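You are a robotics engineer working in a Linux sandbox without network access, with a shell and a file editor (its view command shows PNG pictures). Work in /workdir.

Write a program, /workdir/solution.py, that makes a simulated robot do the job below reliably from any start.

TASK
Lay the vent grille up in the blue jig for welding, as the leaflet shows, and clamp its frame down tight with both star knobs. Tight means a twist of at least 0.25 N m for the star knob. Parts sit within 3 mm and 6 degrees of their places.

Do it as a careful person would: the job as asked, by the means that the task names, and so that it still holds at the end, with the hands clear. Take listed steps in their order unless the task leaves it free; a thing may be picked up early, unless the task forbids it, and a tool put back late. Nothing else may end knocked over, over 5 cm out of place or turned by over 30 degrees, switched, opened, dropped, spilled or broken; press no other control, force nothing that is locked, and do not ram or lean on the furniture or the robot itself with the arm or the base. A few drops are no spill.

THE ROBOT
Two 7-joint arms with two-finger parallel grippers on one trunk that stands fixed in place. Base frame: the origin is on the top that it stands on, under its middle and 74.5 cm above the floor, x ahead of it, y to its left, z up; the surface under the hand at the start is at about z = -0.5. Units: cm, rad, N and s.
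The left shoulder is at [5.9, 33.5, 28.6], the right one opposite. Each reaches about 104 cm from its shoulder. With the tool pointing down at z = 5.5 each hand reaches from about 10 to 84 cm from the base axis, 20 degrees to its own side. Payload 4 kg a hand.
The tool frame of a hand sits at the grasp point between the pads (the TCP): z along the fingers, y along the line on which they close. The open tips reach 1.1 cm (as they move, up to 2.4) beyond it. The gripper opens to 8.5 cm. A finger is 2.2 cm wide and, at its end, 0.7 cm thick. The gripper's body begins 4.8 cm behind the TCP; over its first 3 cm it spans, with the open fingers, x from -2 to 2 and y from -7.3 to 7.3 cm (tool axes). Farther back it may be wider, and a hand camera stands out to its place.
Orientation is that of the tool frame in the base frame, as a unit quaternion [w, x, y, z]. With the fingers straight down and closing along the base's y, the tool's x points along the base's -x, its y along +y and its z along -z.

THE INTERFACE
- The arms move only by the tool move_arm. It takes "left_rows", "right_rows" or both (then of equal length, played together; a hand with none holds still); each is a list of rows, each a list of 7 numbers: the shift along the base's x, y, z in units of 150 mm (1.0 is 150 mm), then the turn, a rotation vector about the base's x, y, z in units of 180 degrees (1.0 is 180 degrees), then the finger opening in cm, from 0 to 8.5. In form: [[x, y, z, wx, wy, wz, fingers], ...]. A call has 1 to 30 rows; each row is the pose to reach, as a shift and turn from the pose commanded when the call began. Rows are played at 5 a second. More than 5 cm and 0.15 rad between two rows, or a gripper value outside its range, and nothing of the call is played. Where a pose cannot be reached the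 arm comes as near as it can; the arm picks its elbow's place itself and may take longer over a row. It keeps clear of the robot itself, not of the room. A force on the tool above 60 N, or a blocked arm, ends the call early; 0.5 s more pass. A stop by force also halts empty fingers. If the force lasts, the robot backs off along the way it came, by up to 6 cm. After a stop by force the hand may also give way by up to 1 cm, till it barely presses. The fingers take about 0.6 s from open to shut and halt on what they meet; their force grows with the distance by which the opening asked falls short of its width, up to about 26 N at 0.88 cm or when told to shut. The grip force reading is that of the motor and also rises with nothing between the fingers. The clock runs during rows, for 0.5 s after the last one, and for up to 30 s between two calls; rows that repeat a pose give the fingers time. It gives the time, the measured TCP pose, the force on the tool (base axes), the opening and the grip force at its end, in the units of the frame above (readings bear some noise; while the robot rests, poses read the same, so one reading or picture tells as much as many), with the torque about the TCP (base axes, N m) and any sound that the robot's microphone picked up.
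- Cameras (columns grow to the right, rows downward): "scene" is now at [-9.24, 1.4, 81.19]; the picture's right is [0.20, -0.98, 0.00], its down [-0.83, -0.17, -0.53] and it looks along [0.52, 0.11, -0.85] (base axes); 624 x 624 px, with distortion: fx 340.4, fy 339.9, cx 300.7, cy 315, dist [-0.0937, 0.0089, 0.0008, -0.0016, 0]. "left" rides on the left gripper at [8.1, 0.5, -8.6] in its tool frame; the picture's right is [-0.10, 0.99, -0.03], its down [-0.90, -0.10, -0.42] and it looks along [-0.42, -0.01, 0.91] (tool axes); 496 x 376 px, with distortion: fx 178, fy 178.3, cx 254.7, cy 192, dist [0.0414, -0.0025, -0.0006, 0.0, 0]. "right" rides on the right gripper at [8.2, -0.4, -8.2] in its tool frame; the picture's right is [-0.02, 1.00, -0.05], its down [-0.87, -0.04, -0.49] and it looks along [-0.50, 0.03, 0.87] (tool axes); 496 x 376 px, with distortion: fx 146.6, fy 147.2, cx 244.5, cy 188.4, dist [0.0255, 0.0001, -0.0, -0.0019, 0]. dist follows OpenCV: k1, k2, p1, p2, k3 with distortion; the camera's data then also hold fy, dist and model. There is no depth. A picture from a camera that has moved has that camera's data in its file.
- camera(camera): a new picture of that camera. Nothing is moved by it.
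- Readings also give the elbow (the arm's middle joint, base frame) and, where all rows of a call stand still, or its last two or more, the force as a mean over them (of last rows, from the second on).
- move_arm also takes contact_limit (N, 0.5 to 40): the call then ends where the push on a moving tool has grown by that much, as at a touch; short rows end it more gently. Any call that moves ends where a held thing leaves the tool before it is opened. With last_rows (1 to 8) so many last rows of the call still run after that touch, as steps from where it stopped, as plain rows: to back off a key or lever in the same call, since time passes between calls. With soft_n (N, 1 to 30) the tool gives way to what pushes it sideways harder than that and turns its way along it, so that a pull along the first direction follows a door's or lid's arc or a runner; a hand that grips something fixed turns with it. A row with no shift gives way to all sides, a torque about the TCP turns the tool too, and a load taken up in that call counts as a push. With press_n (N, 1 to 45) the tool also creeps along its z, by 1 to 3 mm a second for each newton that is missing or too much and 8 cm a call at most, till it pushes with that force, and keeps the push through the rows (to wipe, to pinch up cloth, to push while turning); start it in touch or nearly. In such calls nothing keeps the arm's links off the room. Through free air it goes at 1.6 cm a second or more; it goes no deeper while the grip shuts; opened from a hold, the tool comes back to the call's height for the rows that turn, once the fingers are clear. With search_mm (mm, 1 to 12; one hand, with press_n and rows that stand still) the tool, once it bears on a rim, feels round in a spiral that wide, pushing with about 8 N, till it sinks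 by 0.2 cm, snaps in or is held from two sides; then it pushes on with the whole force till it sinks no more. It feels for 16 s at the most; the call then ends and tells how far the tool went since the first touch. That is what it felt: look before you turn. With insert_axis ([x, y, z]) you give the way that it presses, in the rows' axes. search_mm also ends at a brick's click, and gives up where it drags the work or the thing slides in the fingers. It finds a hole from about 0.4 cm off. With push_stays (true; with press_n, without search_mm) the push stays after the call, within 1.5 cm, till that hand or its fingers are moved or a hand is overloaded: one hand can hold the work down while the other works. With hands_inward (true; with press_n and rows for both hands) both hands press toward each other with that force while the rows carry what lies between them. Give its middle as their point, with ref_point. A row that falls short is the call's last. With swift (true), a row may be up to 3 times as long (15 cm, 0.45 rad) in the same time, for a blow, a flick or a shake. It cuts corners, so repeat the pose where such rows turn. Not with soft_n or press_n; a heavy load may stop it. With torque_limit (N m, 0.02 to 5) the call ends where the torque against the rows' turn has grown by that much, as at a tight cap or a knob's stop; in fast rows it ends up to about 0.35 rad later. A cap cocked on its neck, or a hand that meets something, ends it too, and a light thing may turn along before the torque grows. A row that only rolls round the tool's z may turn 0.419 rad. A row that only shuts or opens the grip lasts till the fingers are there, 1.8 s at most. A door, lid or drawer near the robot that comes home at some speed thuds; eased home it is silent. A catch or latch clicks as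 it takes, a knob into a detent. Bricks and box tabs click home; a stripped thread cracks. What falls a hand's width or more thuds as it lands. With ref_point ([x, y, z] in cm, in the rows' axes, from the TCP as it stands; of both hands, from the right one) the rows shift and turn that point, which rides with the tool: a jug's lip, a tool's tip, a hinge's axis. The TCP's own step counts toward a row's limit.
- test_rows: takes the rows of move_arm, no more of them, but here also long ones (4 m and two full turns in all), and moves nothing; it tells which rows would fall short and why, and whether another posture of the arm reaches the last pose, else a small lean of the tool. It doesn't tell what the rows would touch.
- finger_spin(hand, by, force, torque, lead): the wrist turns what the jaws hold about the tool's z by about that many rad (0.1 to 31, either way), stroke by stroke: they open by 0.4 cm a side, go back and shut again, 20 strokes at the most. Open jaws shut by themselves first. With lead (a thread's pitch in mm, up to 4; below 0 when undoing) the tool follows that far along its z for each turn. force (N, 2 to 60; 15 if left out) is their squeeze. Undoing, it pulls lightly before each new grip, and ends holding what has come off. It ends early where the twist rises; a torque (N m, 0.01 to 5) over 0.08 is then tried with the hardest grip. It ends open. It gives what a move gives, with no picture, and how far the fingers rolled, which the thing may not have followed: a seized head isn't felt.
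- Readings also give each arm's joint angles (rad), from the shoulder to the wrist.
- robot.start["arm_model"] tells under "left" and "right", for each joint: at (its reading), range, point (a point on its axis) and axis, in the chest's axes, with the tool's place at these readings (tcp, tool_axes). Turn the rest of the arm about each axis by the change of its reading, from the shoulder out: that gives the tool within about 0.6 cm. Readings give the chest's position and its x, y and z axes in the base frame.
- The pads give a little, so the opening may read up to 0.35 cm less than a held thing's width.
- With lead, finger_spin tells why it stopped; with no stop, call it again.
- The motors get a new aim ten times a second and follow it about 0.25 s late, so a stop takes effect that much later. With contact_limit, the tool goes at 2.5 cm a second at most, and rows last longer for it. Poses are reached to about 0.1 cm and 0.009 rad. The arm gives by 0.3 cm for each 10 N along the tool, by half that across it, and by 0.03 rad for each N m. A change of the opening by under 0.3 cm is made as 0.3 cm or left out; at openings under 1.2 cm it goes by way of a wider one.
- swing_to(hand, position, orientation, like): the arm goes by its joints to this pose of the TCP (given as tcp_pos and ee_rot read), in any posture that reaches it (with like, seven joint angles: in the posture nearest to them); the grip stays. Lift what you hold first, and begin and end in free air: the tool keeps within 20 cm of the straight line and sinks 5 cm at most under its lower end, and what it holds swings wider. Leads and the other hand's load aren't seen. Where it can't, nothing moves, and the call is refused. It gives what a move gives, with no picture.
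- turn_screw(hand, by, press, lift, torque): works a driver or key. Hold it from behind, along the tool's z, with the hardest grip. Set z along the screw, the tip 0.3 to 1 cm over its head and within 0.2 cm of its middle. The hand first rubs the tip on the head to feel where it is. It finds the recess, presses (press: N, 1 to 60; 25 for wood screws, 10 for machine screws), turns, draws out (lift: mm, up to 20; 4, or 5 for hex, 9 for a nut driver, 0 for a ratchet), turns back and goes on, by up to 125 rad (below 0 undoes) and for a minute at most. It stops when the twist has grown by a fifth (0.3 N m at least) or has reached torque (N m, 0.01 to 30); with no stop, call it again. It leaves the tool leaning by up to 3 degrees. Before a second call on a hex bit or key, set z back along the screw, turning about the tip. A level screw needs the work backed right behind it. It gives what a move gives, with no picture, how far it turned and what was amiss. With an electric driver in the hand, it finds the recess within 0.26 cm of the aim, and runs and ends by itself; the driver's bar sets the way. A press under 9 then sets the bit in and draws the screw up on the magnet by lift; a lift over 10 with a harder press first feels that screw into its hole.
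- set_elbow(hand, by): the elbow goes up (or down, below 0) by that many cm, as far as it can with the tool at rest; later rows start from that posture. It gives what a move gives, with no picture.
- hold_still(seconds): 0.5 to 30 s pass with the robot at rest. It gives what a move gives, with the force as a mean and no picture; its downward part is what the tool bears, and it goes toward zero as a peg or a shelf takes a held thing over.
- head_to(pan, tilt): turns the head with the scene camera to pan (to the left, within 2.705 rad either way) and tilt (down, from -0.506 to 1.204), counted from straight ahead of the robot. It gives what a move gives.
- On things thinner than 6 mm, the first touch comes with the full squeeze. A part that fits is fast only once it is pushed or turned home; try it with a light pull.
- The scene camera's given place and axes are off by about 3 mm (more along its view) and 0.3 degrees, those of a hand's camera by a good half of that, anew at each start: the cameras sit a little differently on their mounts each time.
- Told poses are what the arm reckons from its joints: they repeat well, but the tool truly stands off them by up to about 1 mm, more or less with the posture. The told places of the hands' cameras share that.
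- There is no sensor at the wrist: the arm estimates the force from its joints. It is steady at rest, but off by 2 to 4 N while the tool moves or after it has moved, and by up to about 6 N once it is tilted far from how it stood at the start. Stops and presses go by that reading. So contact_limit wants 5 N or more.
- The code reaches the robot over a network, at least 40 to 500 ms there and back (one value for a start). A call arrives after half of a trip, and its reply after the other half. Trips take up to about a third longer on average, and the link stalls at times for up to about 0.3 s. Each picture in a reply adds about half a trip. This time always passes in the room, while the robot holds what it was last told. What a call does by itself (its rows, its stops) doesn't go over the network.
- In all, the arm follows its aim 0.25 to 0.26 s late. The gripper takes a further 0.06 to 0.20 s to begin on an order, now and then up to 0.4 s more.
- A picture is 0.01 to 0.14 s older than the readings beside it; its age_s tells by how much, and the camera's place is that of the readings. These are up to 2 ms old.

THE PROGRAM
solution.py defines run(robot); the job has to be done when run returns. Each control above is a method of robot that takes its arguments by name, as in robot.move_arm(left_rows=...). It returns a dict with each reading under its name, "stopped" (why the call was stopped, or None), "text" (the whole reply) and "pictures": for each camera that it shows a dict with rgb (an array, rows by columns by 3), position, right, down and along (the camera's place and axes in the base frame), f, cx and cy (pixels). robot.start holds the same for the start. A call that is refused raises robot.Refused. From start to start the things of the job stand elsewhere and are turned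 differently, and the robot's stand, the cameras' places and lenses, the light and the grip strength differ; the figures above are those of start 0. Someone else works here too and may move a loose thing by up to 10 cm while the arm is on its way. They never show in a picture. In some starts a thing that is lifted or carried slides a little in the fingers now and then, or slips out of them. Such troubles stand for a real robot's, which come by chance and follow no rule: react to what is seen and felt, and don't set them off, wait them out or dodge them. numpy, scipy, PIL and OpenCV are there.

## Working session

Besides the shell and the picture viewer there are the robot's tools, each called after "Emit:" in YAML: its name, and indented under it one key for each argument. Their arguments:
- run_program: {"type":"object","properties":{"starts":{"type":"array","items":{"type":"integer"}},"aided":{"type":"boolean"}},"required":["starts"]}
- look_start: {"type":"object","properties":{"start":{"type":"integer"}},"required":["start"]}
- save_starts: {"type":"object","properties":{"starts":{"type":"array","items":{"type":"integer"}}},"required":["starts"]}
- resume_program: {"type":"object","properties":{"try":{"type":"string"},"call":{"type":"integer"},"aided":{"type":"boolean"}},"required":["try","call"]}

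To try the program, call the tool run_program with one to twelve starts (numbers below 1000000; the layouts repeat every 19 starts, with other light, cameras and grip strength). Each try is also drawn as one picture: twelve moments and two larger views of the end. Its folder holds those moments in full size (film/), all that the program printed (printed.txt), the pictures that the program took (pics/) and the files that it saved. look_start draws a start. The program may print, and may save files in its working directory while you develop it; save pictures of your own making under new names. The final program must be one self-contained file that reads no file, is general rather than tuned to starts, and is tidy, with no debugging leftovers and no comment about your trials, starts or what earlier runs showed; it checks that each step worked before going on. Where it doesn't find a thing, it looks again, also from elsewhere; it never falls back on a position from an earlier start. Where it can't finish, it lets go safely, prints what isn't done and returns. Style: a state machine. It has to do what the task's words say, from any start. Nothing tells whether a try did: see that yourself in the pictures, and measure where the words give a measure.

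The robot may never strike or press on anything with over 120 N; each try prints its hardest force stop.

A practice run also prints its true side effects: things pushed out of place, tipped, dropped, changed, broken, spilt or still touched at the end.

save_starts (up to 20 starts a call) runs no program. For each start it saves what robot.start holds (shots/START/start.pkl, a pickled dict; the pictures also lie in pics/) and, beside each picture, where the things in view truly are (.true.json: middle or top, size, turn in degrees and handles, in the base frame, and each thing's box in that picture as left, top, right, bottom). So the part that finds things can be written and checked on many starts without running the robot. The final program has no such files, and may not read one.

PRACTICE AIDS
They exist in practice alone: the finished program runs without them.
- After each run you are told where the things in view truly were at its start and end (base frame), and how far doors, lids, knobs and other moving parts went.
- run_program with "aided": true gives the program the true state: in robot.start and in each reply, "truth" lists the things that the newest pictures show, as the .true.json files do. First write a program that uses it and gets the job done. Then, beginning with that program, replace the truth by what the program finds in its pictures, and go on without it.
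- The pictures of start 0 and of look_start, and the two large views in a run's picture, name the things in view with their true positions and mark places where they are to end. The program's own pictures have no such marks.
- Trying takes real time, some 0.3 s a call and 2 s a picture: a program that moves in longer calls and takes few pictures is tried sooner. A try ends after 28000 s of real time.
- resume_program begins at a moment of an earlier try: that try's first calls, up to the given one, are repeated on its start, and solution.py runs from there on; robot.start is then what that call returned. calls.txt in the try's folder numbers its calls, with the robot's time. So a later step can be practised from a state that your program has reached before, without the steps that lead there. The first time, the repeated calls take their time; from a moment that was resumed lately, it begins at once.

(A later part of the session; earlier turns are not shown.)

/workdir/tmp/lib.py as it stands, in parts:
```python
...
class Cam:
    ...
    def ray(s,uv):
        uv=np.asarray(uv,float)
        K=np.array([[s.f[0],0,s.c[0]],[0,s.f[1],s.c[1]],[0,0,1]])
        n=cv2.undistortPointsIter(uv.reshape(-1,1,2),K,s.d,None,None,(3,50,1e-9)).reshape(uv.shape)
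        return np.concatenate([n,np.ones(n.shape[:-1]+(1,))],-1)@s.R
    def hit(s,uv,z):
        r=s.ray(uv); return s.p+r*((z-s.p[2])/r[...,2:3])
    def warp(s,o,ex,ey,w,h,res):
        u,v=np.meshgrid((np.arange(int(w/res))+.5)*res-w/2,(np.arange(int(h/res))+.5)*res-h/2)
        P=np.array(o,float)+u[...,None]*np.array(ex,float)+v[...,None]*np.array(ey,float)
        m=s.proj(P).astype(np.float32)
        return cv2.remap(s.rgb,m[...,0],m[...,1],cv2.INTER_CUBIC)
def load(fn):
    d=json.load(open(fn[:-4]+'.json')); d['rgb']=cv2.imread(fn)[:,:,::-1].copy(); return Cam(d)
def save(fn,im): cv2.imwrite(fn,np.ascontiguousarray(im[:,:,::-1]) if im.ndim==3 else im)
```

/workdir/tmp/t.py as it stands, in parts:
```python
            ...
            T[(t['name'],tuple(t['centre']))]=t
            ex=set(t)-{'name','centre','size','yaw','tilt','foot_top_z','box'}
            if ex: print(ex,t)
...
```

View /workdir/tmp/o.png

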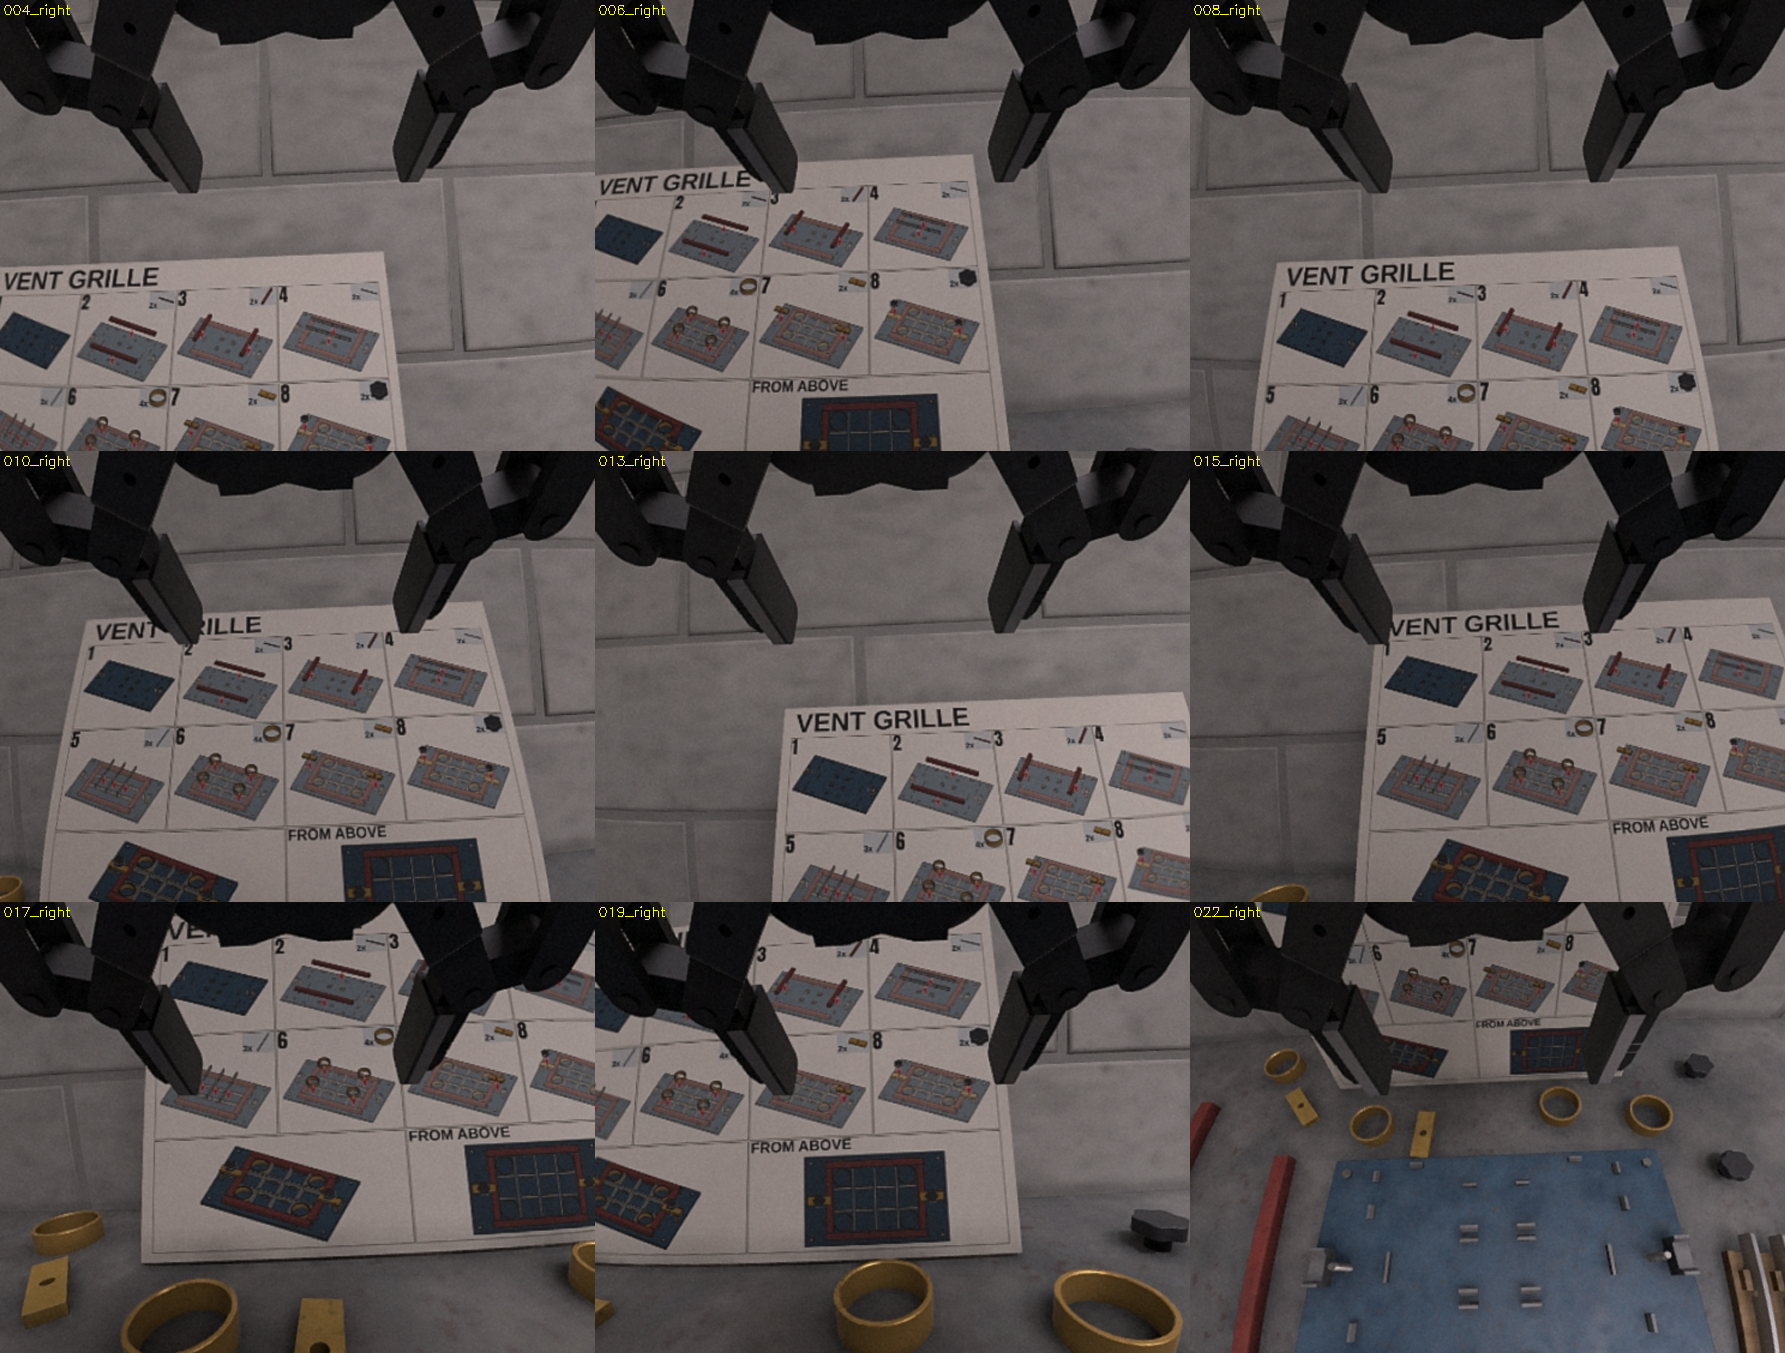

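View /workdir/tmp/o2.png

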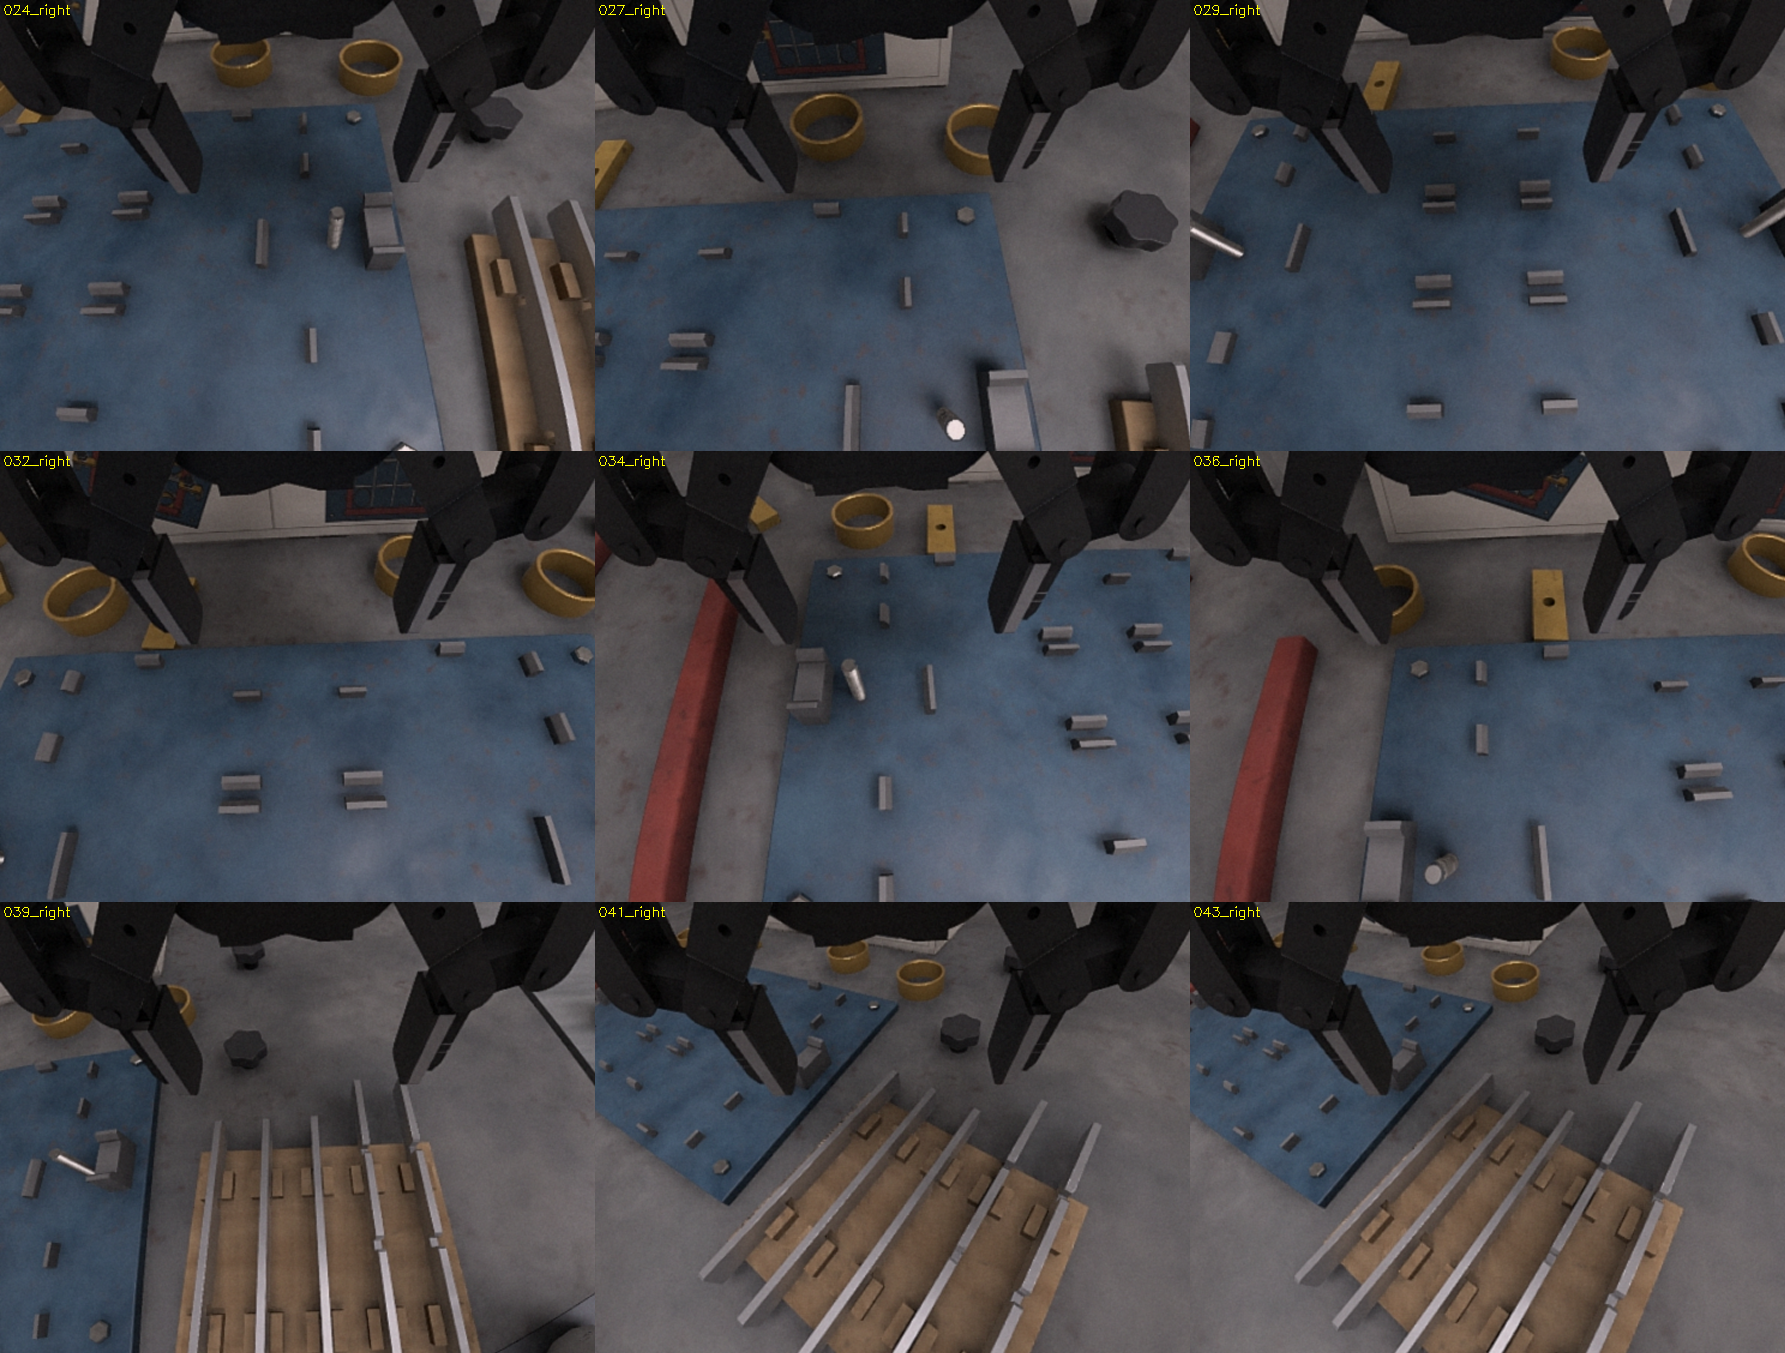

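```bash
cd /workdir/tmp; cat > a.py <<'E'
from lib import *
P='../runs/003_start1/pics/'
def tri(obs):
    A=np.zeros((3,3));b=np.zeros(3)
    for c,uv in obs:
        r=c.ray(uv);r/=np.linalg.norm(r);M=np.eye(3)-np.outer(r,r);A+=M;b+=M@c.p
    return np.linalg.solve(A,b)
C={n:load(P+f'{n:03d}_right.png') for n in [4,6,8,10,13,15,17,19]}
def px(x,y): 
    x=x%595;y=y%451
    return [495-x/1.2,375-y/1.2]
TL=tri([(C[8],px(1278,263)),(C[10],px(86,620)),(C[13],px(786,709))])
TR=tri([(C[4],px(383,252)),(C[6],px(974,155)),(C[8],px(1678,247)),(C[10],px(483,601)),(C[13],px(1183,692))])
BL=C[17].hit(px(141,1262),0);BR=C[19].hit(px(1021,1253),0)
print(TL,TR,BL,BR)
ex=(TR-TL+BR-BL);ex/=np.linalg.norm(ex);ey=(BL-TL+BR-TR);ey/=np.linalg.norm(ey);o=(TL+TR+BL+BR)/4
a=C[10].warp(o-ey*4,ex,ey,44,22,0.025)
b=np.hstack([C[17].warp(o+ey*8-ex*11,ex,ey,22,20,0.025),C[19].warp(o+ey*8+ex*11,ex,ey,22,20,0.025)])
save('o.png',np.clip(np.vstack([a,b])*1.6,0,255).astype(np.uint8))
E
python3 a.py; tail -5 ../runs/003_start1/printed.txt
```

```text
[71.26000081 25.43901709 29.12786947] [ 63.21620362 -15.61219685  28.96714345] [64.26239896 27.31044553  0.        ] [ 55.82960012 -13.99471936   0.        ]
[49.24278057  6.32867406 34.        ] [49.21, 6.34, 34.02]
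[49.24278057  6.32867406 24.        ] [49.25, 6.33, 23.97]
[51.34167952 17.12657308 34.        ] [51.32, 17.16, 33.96]
[51.34167952 17.12657308 24.        ] [51.36, 17.15, 24.07]
taken
```

View /workdir/tmp/o.png

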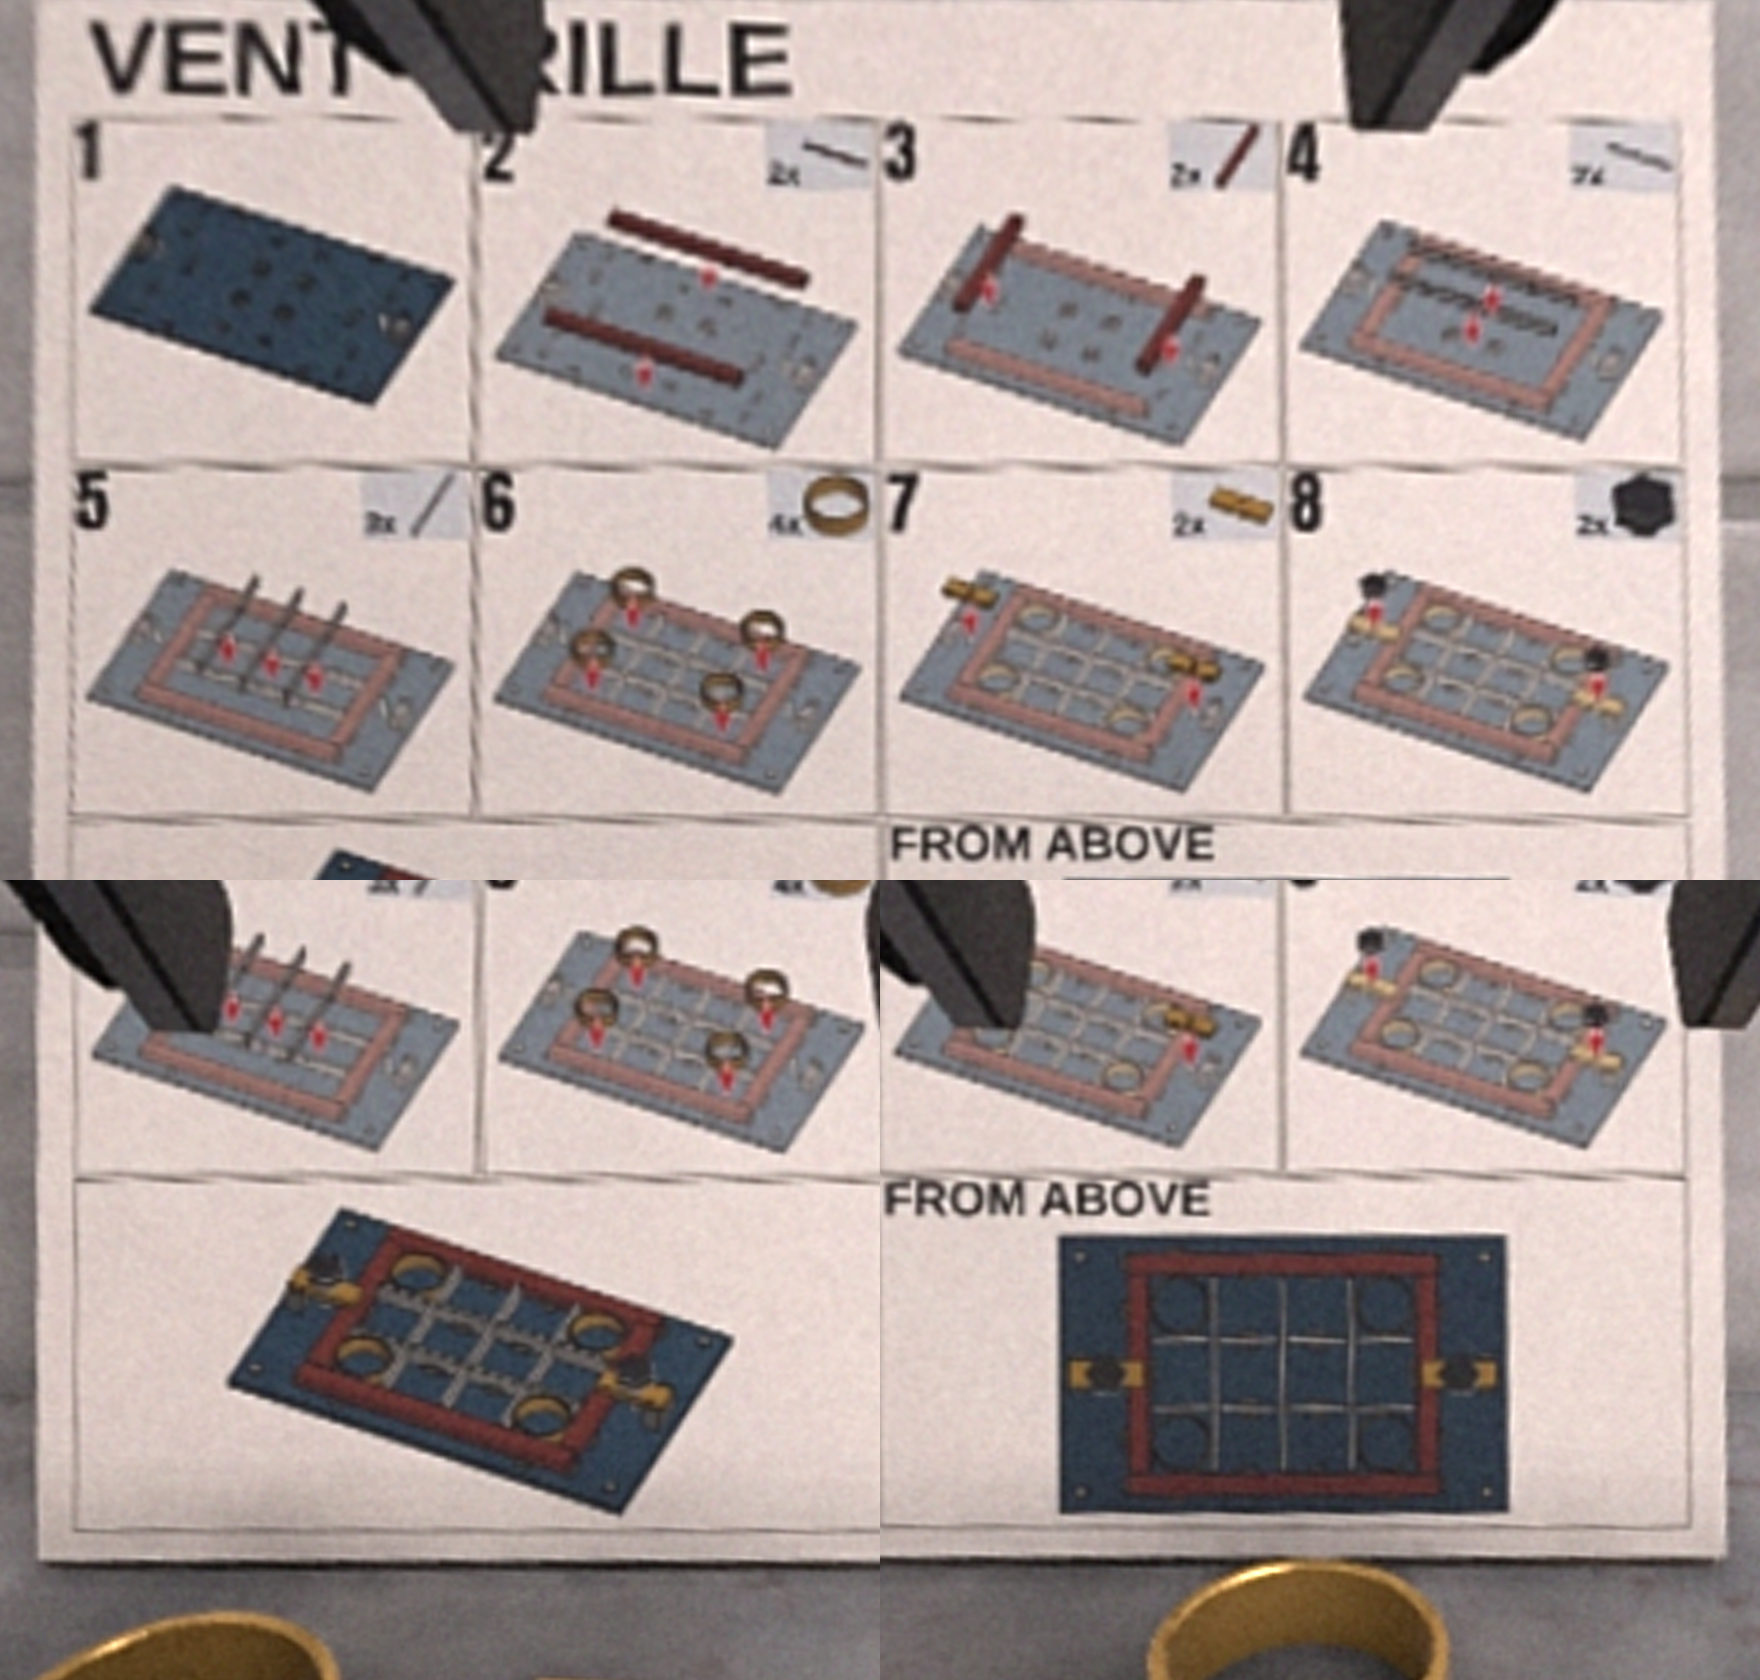

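Emit:
save_starts:
  starts: [19,20,21,22,23,24,25,26,27,28,29,30,31,32,33,34,35,36,37]

```text
shots/19: start.pkl, pics/000_scene.true.json, pics/000_right.true.json, pics/000_left.true.json
shots/20: start.pkl, pics/000_scene.true.json, pics/000_right.true.json, pics/000_left.true.json
shots/21: start.pkl, pics/000_scene.true.json, pics/000_right.true.json, pics/000_left.true.json
shots/22: start.pkl, pics/000_scene.true.json, pics/000_right.true.json, pics/000_left.true.json
shots/23: start.pkl, pics/000_scene.true.json, pics/000_right.true.json, pics/000_left.true.json
shots/24: start.pkl, pics/000_scene.true.json, pics/000_right.true.json, pics/000_left.true.json
shots/25: start.pkl, pics/000_scene.true.json, pics/000_right.true.json, pics/000_left.true.json
shots/26: start.pkl, pics/000_scene.true.json, pics/000_right.true.json, pics/000_left.true.json
shots/27: start.pkl, pics/000_scene.true.json, pics/000_right.true.json, pics/000_left.true.json
shots/28: start.pkl, pics/000_scene.true.json, pics/000_right.true.json, pics/000_left.true.json
shots/29: start.pkl, pics/000_scene.true.json, pics/000_right.true.json, pics/000_left.true.json
shots/30: start.pkl, pics/000_scene.true.json, pics/000_right.true.json, pics/000_left.true.json
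shots/31: start.pkl, pics/000_scene.true.json, pics/000_right.true.json, pics/000_left.true.json
shots/32: start.pkl, pics/000_scene.true.json, pics/000_right.true.json, pics/000_left.true.json
shots/33: start.pkl, pics/000_scene.true.json, pics/000_right.true.json, pics/000_left.true.json
shots/34: start.pkl, pics/000_scene.true.json, pics/000_right.true.json, pics/000_left.true.json
shots/35: start.pkl, pics/000_scene.true.json, pics/000_right.true.json, pics/000_left.true.json
shots/36: start.pkl, pics/000_scene.true.json, pics/000_right.true.json, pics/000_left.true.json
shots/37: start.pkl, pics/000_scene.true.json, pics/000_right.true.json, pics/000_left.true.json
```

```bash
cd /workdir/tmp; cat > a.py <<'E'
from lib import *
def jig(c,z=0.3):
    im=c.warp([45,0,z],[0,-1,0],[-1,0,0],160,100,0.2).astype(float)
    im=cv2.GaussianBlur(im,(0,0),1.0)
    b=np.log((im[...,2]+4)/(im[...,0]+4)); b-=np.median(b)
    m=(b>0.25).astype(np.uint8)
    m=cv2.morphologyEx(m,cv2.MORPH_OPEN,np.ones((5,5)))
    cs,_=cv2.findContours(m,0,1); k=max(cs,key=cv2.contourArea)[:,0]
    P=np.stack([95-(k[:,1]+.5)*.2,80-(k[:,0]+.5)*.2],-1).astype(np.float32)
    (x,y),(w,h),a=cv2.minAreaRect(P)
    if w>h: w,h,a=h,w,a+90
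    a=(a+90)%180-90
    return x,y,a,w,h
ims=[]
for s in range(38):
    c=load(f'../shots/{s}/pics/000_scene.png')
    T=json.load(open(f'../shots/{s}/pics/000_scene.true.json'))['things']
    t=[t for t in T if t['name']=='long frame tube'][0]
    z=t['foot_top_z'][0]; sc=t['size'][0]/29
    x,y,a,w,h=jig(c,z+0.8)
    print(s,np.round([x,y,a,w/sc,h/sc,sc,z],2),t['centre'],[t['tilt'] for t in T if t['tilt']])
    if s==1: pass
    R=Rot.from_euler('z',a,degrees=True)
    o=np.array([x,y,z])+R.apply([28.3*sc/0.976,2.5,14.5])
    im=c.warp(o,R.apply([0,-1,0]),R.apply([-.245,0,-.97]),56,36,0.16)
    im=np.clip(im*(200/np.percentile(im,95)),0,255).astype(np.uint8)
    cv2.putText(im,str(s),(3,14),0,.5,(255,255,0),1)
    ims.append(im)
ims+= [ims[0]*0]*2
save('o.png',np.vstack([np.hstack(ims[i:i+5]) for i in range(0,40,5)]))
E
python3 a.py
```

```text
0 [37.16  5.    8.55 26.15 41.69  0.94 -0.5 ] [42.3, 30.5, 0.4] []
1 [ 34.95   9.17 -11.25  26.26  41.99   0.98  -0.1 ] [39.3, 35.4, 0.9] []
2 [ 34.33  -3.54 -14.35  26.17  41.86   0.96  -0.1 ] [36.4, 22.4, 0.8] []
3 [37.59  6.11 -3.37 26.32 42.21  1.   -0.4 ] [39.1, 29.5, 0.6] []
4 [29.68 22.5  10.12 26.73 42.4   1.07 -0.3 ] [22.5, 46.6, 0.8] []
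5 [36.59 -2.66 12.6  26.43 42.35  1.06 -0.5 ] [32.2, 22.0, 0.6] []
6 [36.57  3.34 -8.53 26.59 42.39  0.99 -1.  ] [28.7, 28.3, 0.0] []
7 [ 36.32  11.73 -31.55  26.2   42.3    0.97  -0.7 ] [42.2, 35.8, 0.3] []
8 [ 33.64  -6.41 -11.31  27.16  42.05   0.98  -0.5 ] [28.3, 16.2, 0.4] []
9 [28.85 19.21 -1.14 26.15 42.04  1.06 -1.  ] [19.9, 43.9, 0.1] []
10 [ 32.65 -16.57 -10.2   26.17  41.8    1.04  -0.1 ] [25.0, 8.4, 0.9] []
11 [ 36.57   3.83 -14.98  26.25  42.17   1.02  -0.4 ] [41.3, 28.5, 0.6] []
12 [ 33.33   8.21 -32.38  26.02  41.93   0.99  -0.9 ] [49.3, 27.4, 0.1] []
13 [36.47  6.66 11.04 26.23 42.    1.04 -0.2 ] [29.6, 33.3, 0.9] []
14 [ 39.46  13.53 -14.53  26.43  42.1    1.08  -0.1 ] [47.4, 38.3, 1.0] []
15 [35.04  1.16  2.79 26.22 41.96  0.96 -0.9 ] [22.9, 22.8, 0.1] []
16 [35.52 -7.82 10.43 26.43 42.26  1.02 -0.6 ] [37.8, 16.9, 0.4] []
17 [ 33.61 -15.37  -2.99  26.42  42.25   0.94  -0.7 ] [42.0, 37.2, 0.2] []
18 [40.41 11.13 -9.46 26.53 42.32  1.03 -0.1 ] [41.9, 37.3, 0.9] []
19 [37.38  5.04  8.97 26.59 42.21  0.94 -0.5 ] [42.3, 30.6, 0.4] []
20 [ 34.79   9.04 -11.31  26.09  41.72   0.98  -0.1 ] [39.3, 35.5, 0.9] []
21 [ 35.38  -3.47 -13.82  26.48  42.17   0.96  -0.1 ] [36.4, 22.4, 0.8] []
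22 [37.59  5.09 -3.58 26.41 42.19  1.   -0.4 ] [39.1, 29.5, 0.6] []
23 [31.32 22.81 10.01 26.89 42.27  1.07 -0.3 ] [22.5, 46.6, 0.8] []
24 [37.22 -2.3  12.84 26.3  42.09  1.06 -0.5 ] [32.2, 22.0, 0.6] []
25 [35.48  3.74 -8.75 26.15 41.85  0.99 -1.  ] [28.7, 28.3, 0.0] []
26 [ 36.3   10.74 -31.8   25.86  41.77   0.97  -0.7 ] [42.2, 35.8, 0.3] []
27 [ 32.71  -6.56 -11.31  26.55  42.01   0.98  -0.5 ] [28.3, 16.2, 0.4] []
28 [28.82 18.68 -1.6  26.64 42.67  1.06 -1.  ] [19.9, 43.9, 0.1] []
29 [ 32.83 -16.65  -9.99  26.76  42.85   1.04  -0.1 ] [25.0, 8.4, 0.9] []
30 [ 36.99   3.43 -14.62  26.28  41.91   1.02  -0.4 ] [41.3, 28.5, 0.6] []
31 [ 33.44   7.9  -32.14  26.51  42.53   0.99  -0.9 ] [49.3, 27.4, 0.1] []
32 [36.66  6.48 10.94 26.31 42.01  1.04 -0.2 ] [29.6, 33.3, 0.9] []
33 [ 38.85  13.62 -14.56  26.41  42.05   1.08  -0.1 ] [47.4, 38.3, 1.0] []
34 [35.23  1.17  2.51 26.44 42.21  0.96 -0.9 ] [22.9, 22.8, 0.1] []
35 [35.58 -7.41 10.83 26.28 42.09  1.02 -0.6 ] [37.8, 16.9, 0.4] []
36 [ 33.48 -15.04  -2.73  26.29  42.1    0.94  -0.7 ] [42.0, 37.2, 0.2] []
37 [40.11 10.56 -9.46 26.6  42.41  1.03 -0.1 ] [41.9, 37.3, 0.9] []
```

View /workdir/tmp/o.png

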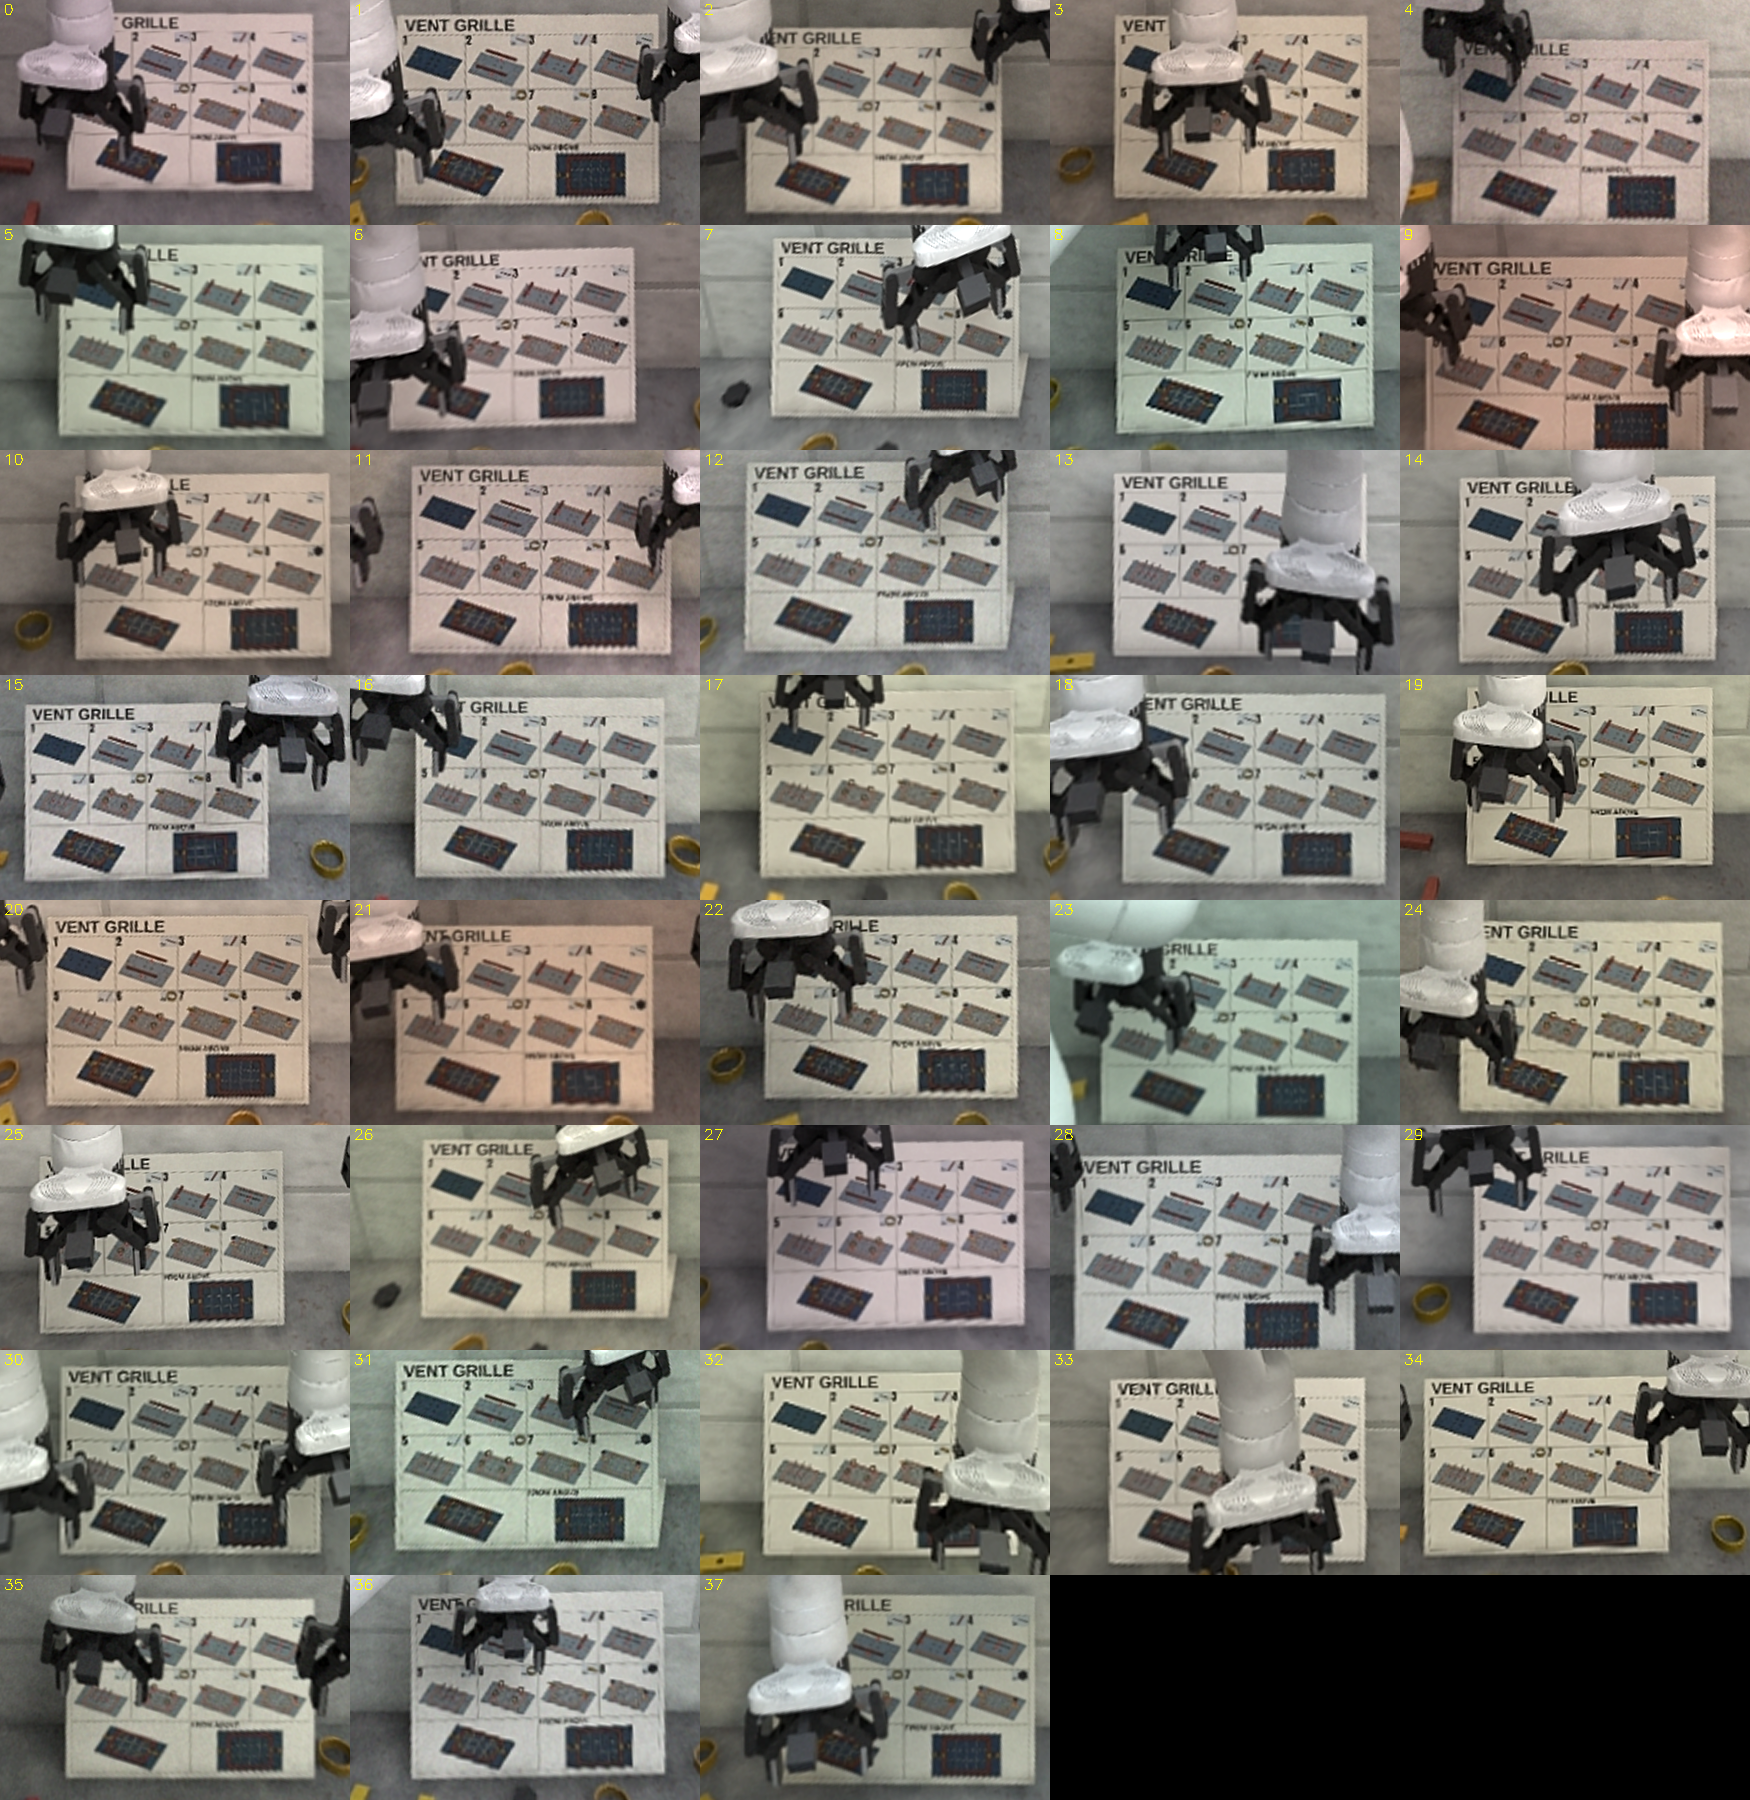

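```bash
cd /workdir/tmp; sed -n '2,12p' a.py | sed 's/def jig/def jig_rough/' >> lib.py; cat > a.py <<'E'
from lib import *
ims=[];out={}
for s in range(19):
    c=load(f'../shots/{s}/pics/000_scene.png')
    T={}
    for ss in (s,s+19):
      for cam in ['scene','left','right']:
        for t in json.load(open(f'../shots/{ss}/pics/000_{cam}.true.json'))['things']:
            if not any(k[0]==t['name'] and np.hypot(k[1]-t['centre'][0],k[2]-t['centre'][1])<1 for k in T): T[(t['name'],*t['centre'][:2])]=t
    T=list(T.values())
    t=[t for t in T if t['name']=='long frame tube'][0]
    z=t['foot_top_z'][0]; sc=t['size'][0]/29
    x,y,a,w,h=(np.array(jig_rough(c,z+0.8))+jig_rough(load(f'../shots/{s+19}/pics/000_scene.png'),z+.8))/2
    R=Rot.from_euler('z',a,degrees=True)
    o=np.array([x,y,z])
    out[s]=dict(jig=[x,y,a,sc,z],things=T)
    im=c.warp(o,R.apply([0,-1,0]),R.apply([-1,0,0]),140,96,0.33)
    im=np.clip(im*(200/np.percentile(im,95)),0,255).astype(np.uint8)
    cv2.putText(im,str(s)+' n=%d'%len(T),(3,14),0,.5,(255,255,0),1)
    f=lambda u,v:(int((70-v)/.33),int((48-u)/.33))
    for q in [(36,60),(36,-60),(-36,60),(0,60),(36,40),(36,-30),(26,21),(26,-21)]: cv2.circle(im,f(*q),2,(255,0,0),-1)
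    ims.append(im)
ims+= [ims[0]*0]
json.dump(out,open('layouts.json','w'))
save('o.png',np.vstack([np.hstack(ims[i:i+4]) for i in range(0,20,4)]))
E
python3 a.py
```

```text
Traceback (most recent call last):
  File "/workdir/tmp/a.py", line 13, in <module>
    x,y,a,w,h=(np.array(jig_rough(c,z+0.8))+jig_rough(load(f'../shots/{s+19}/pics/000_scene.png'),z+.8))/2
               ~~~~~~~~~~~~~~~~~~~~~~~~~~~~^~~~~~~~~~~~~~~~~~~~~~~~~~~~~~~~~~~~~~~~~~~~~~~~~~~~~~~~~~~~
TypeError: unsupported operand type(s) for +: 'NoneType' and 'NoneType'
```

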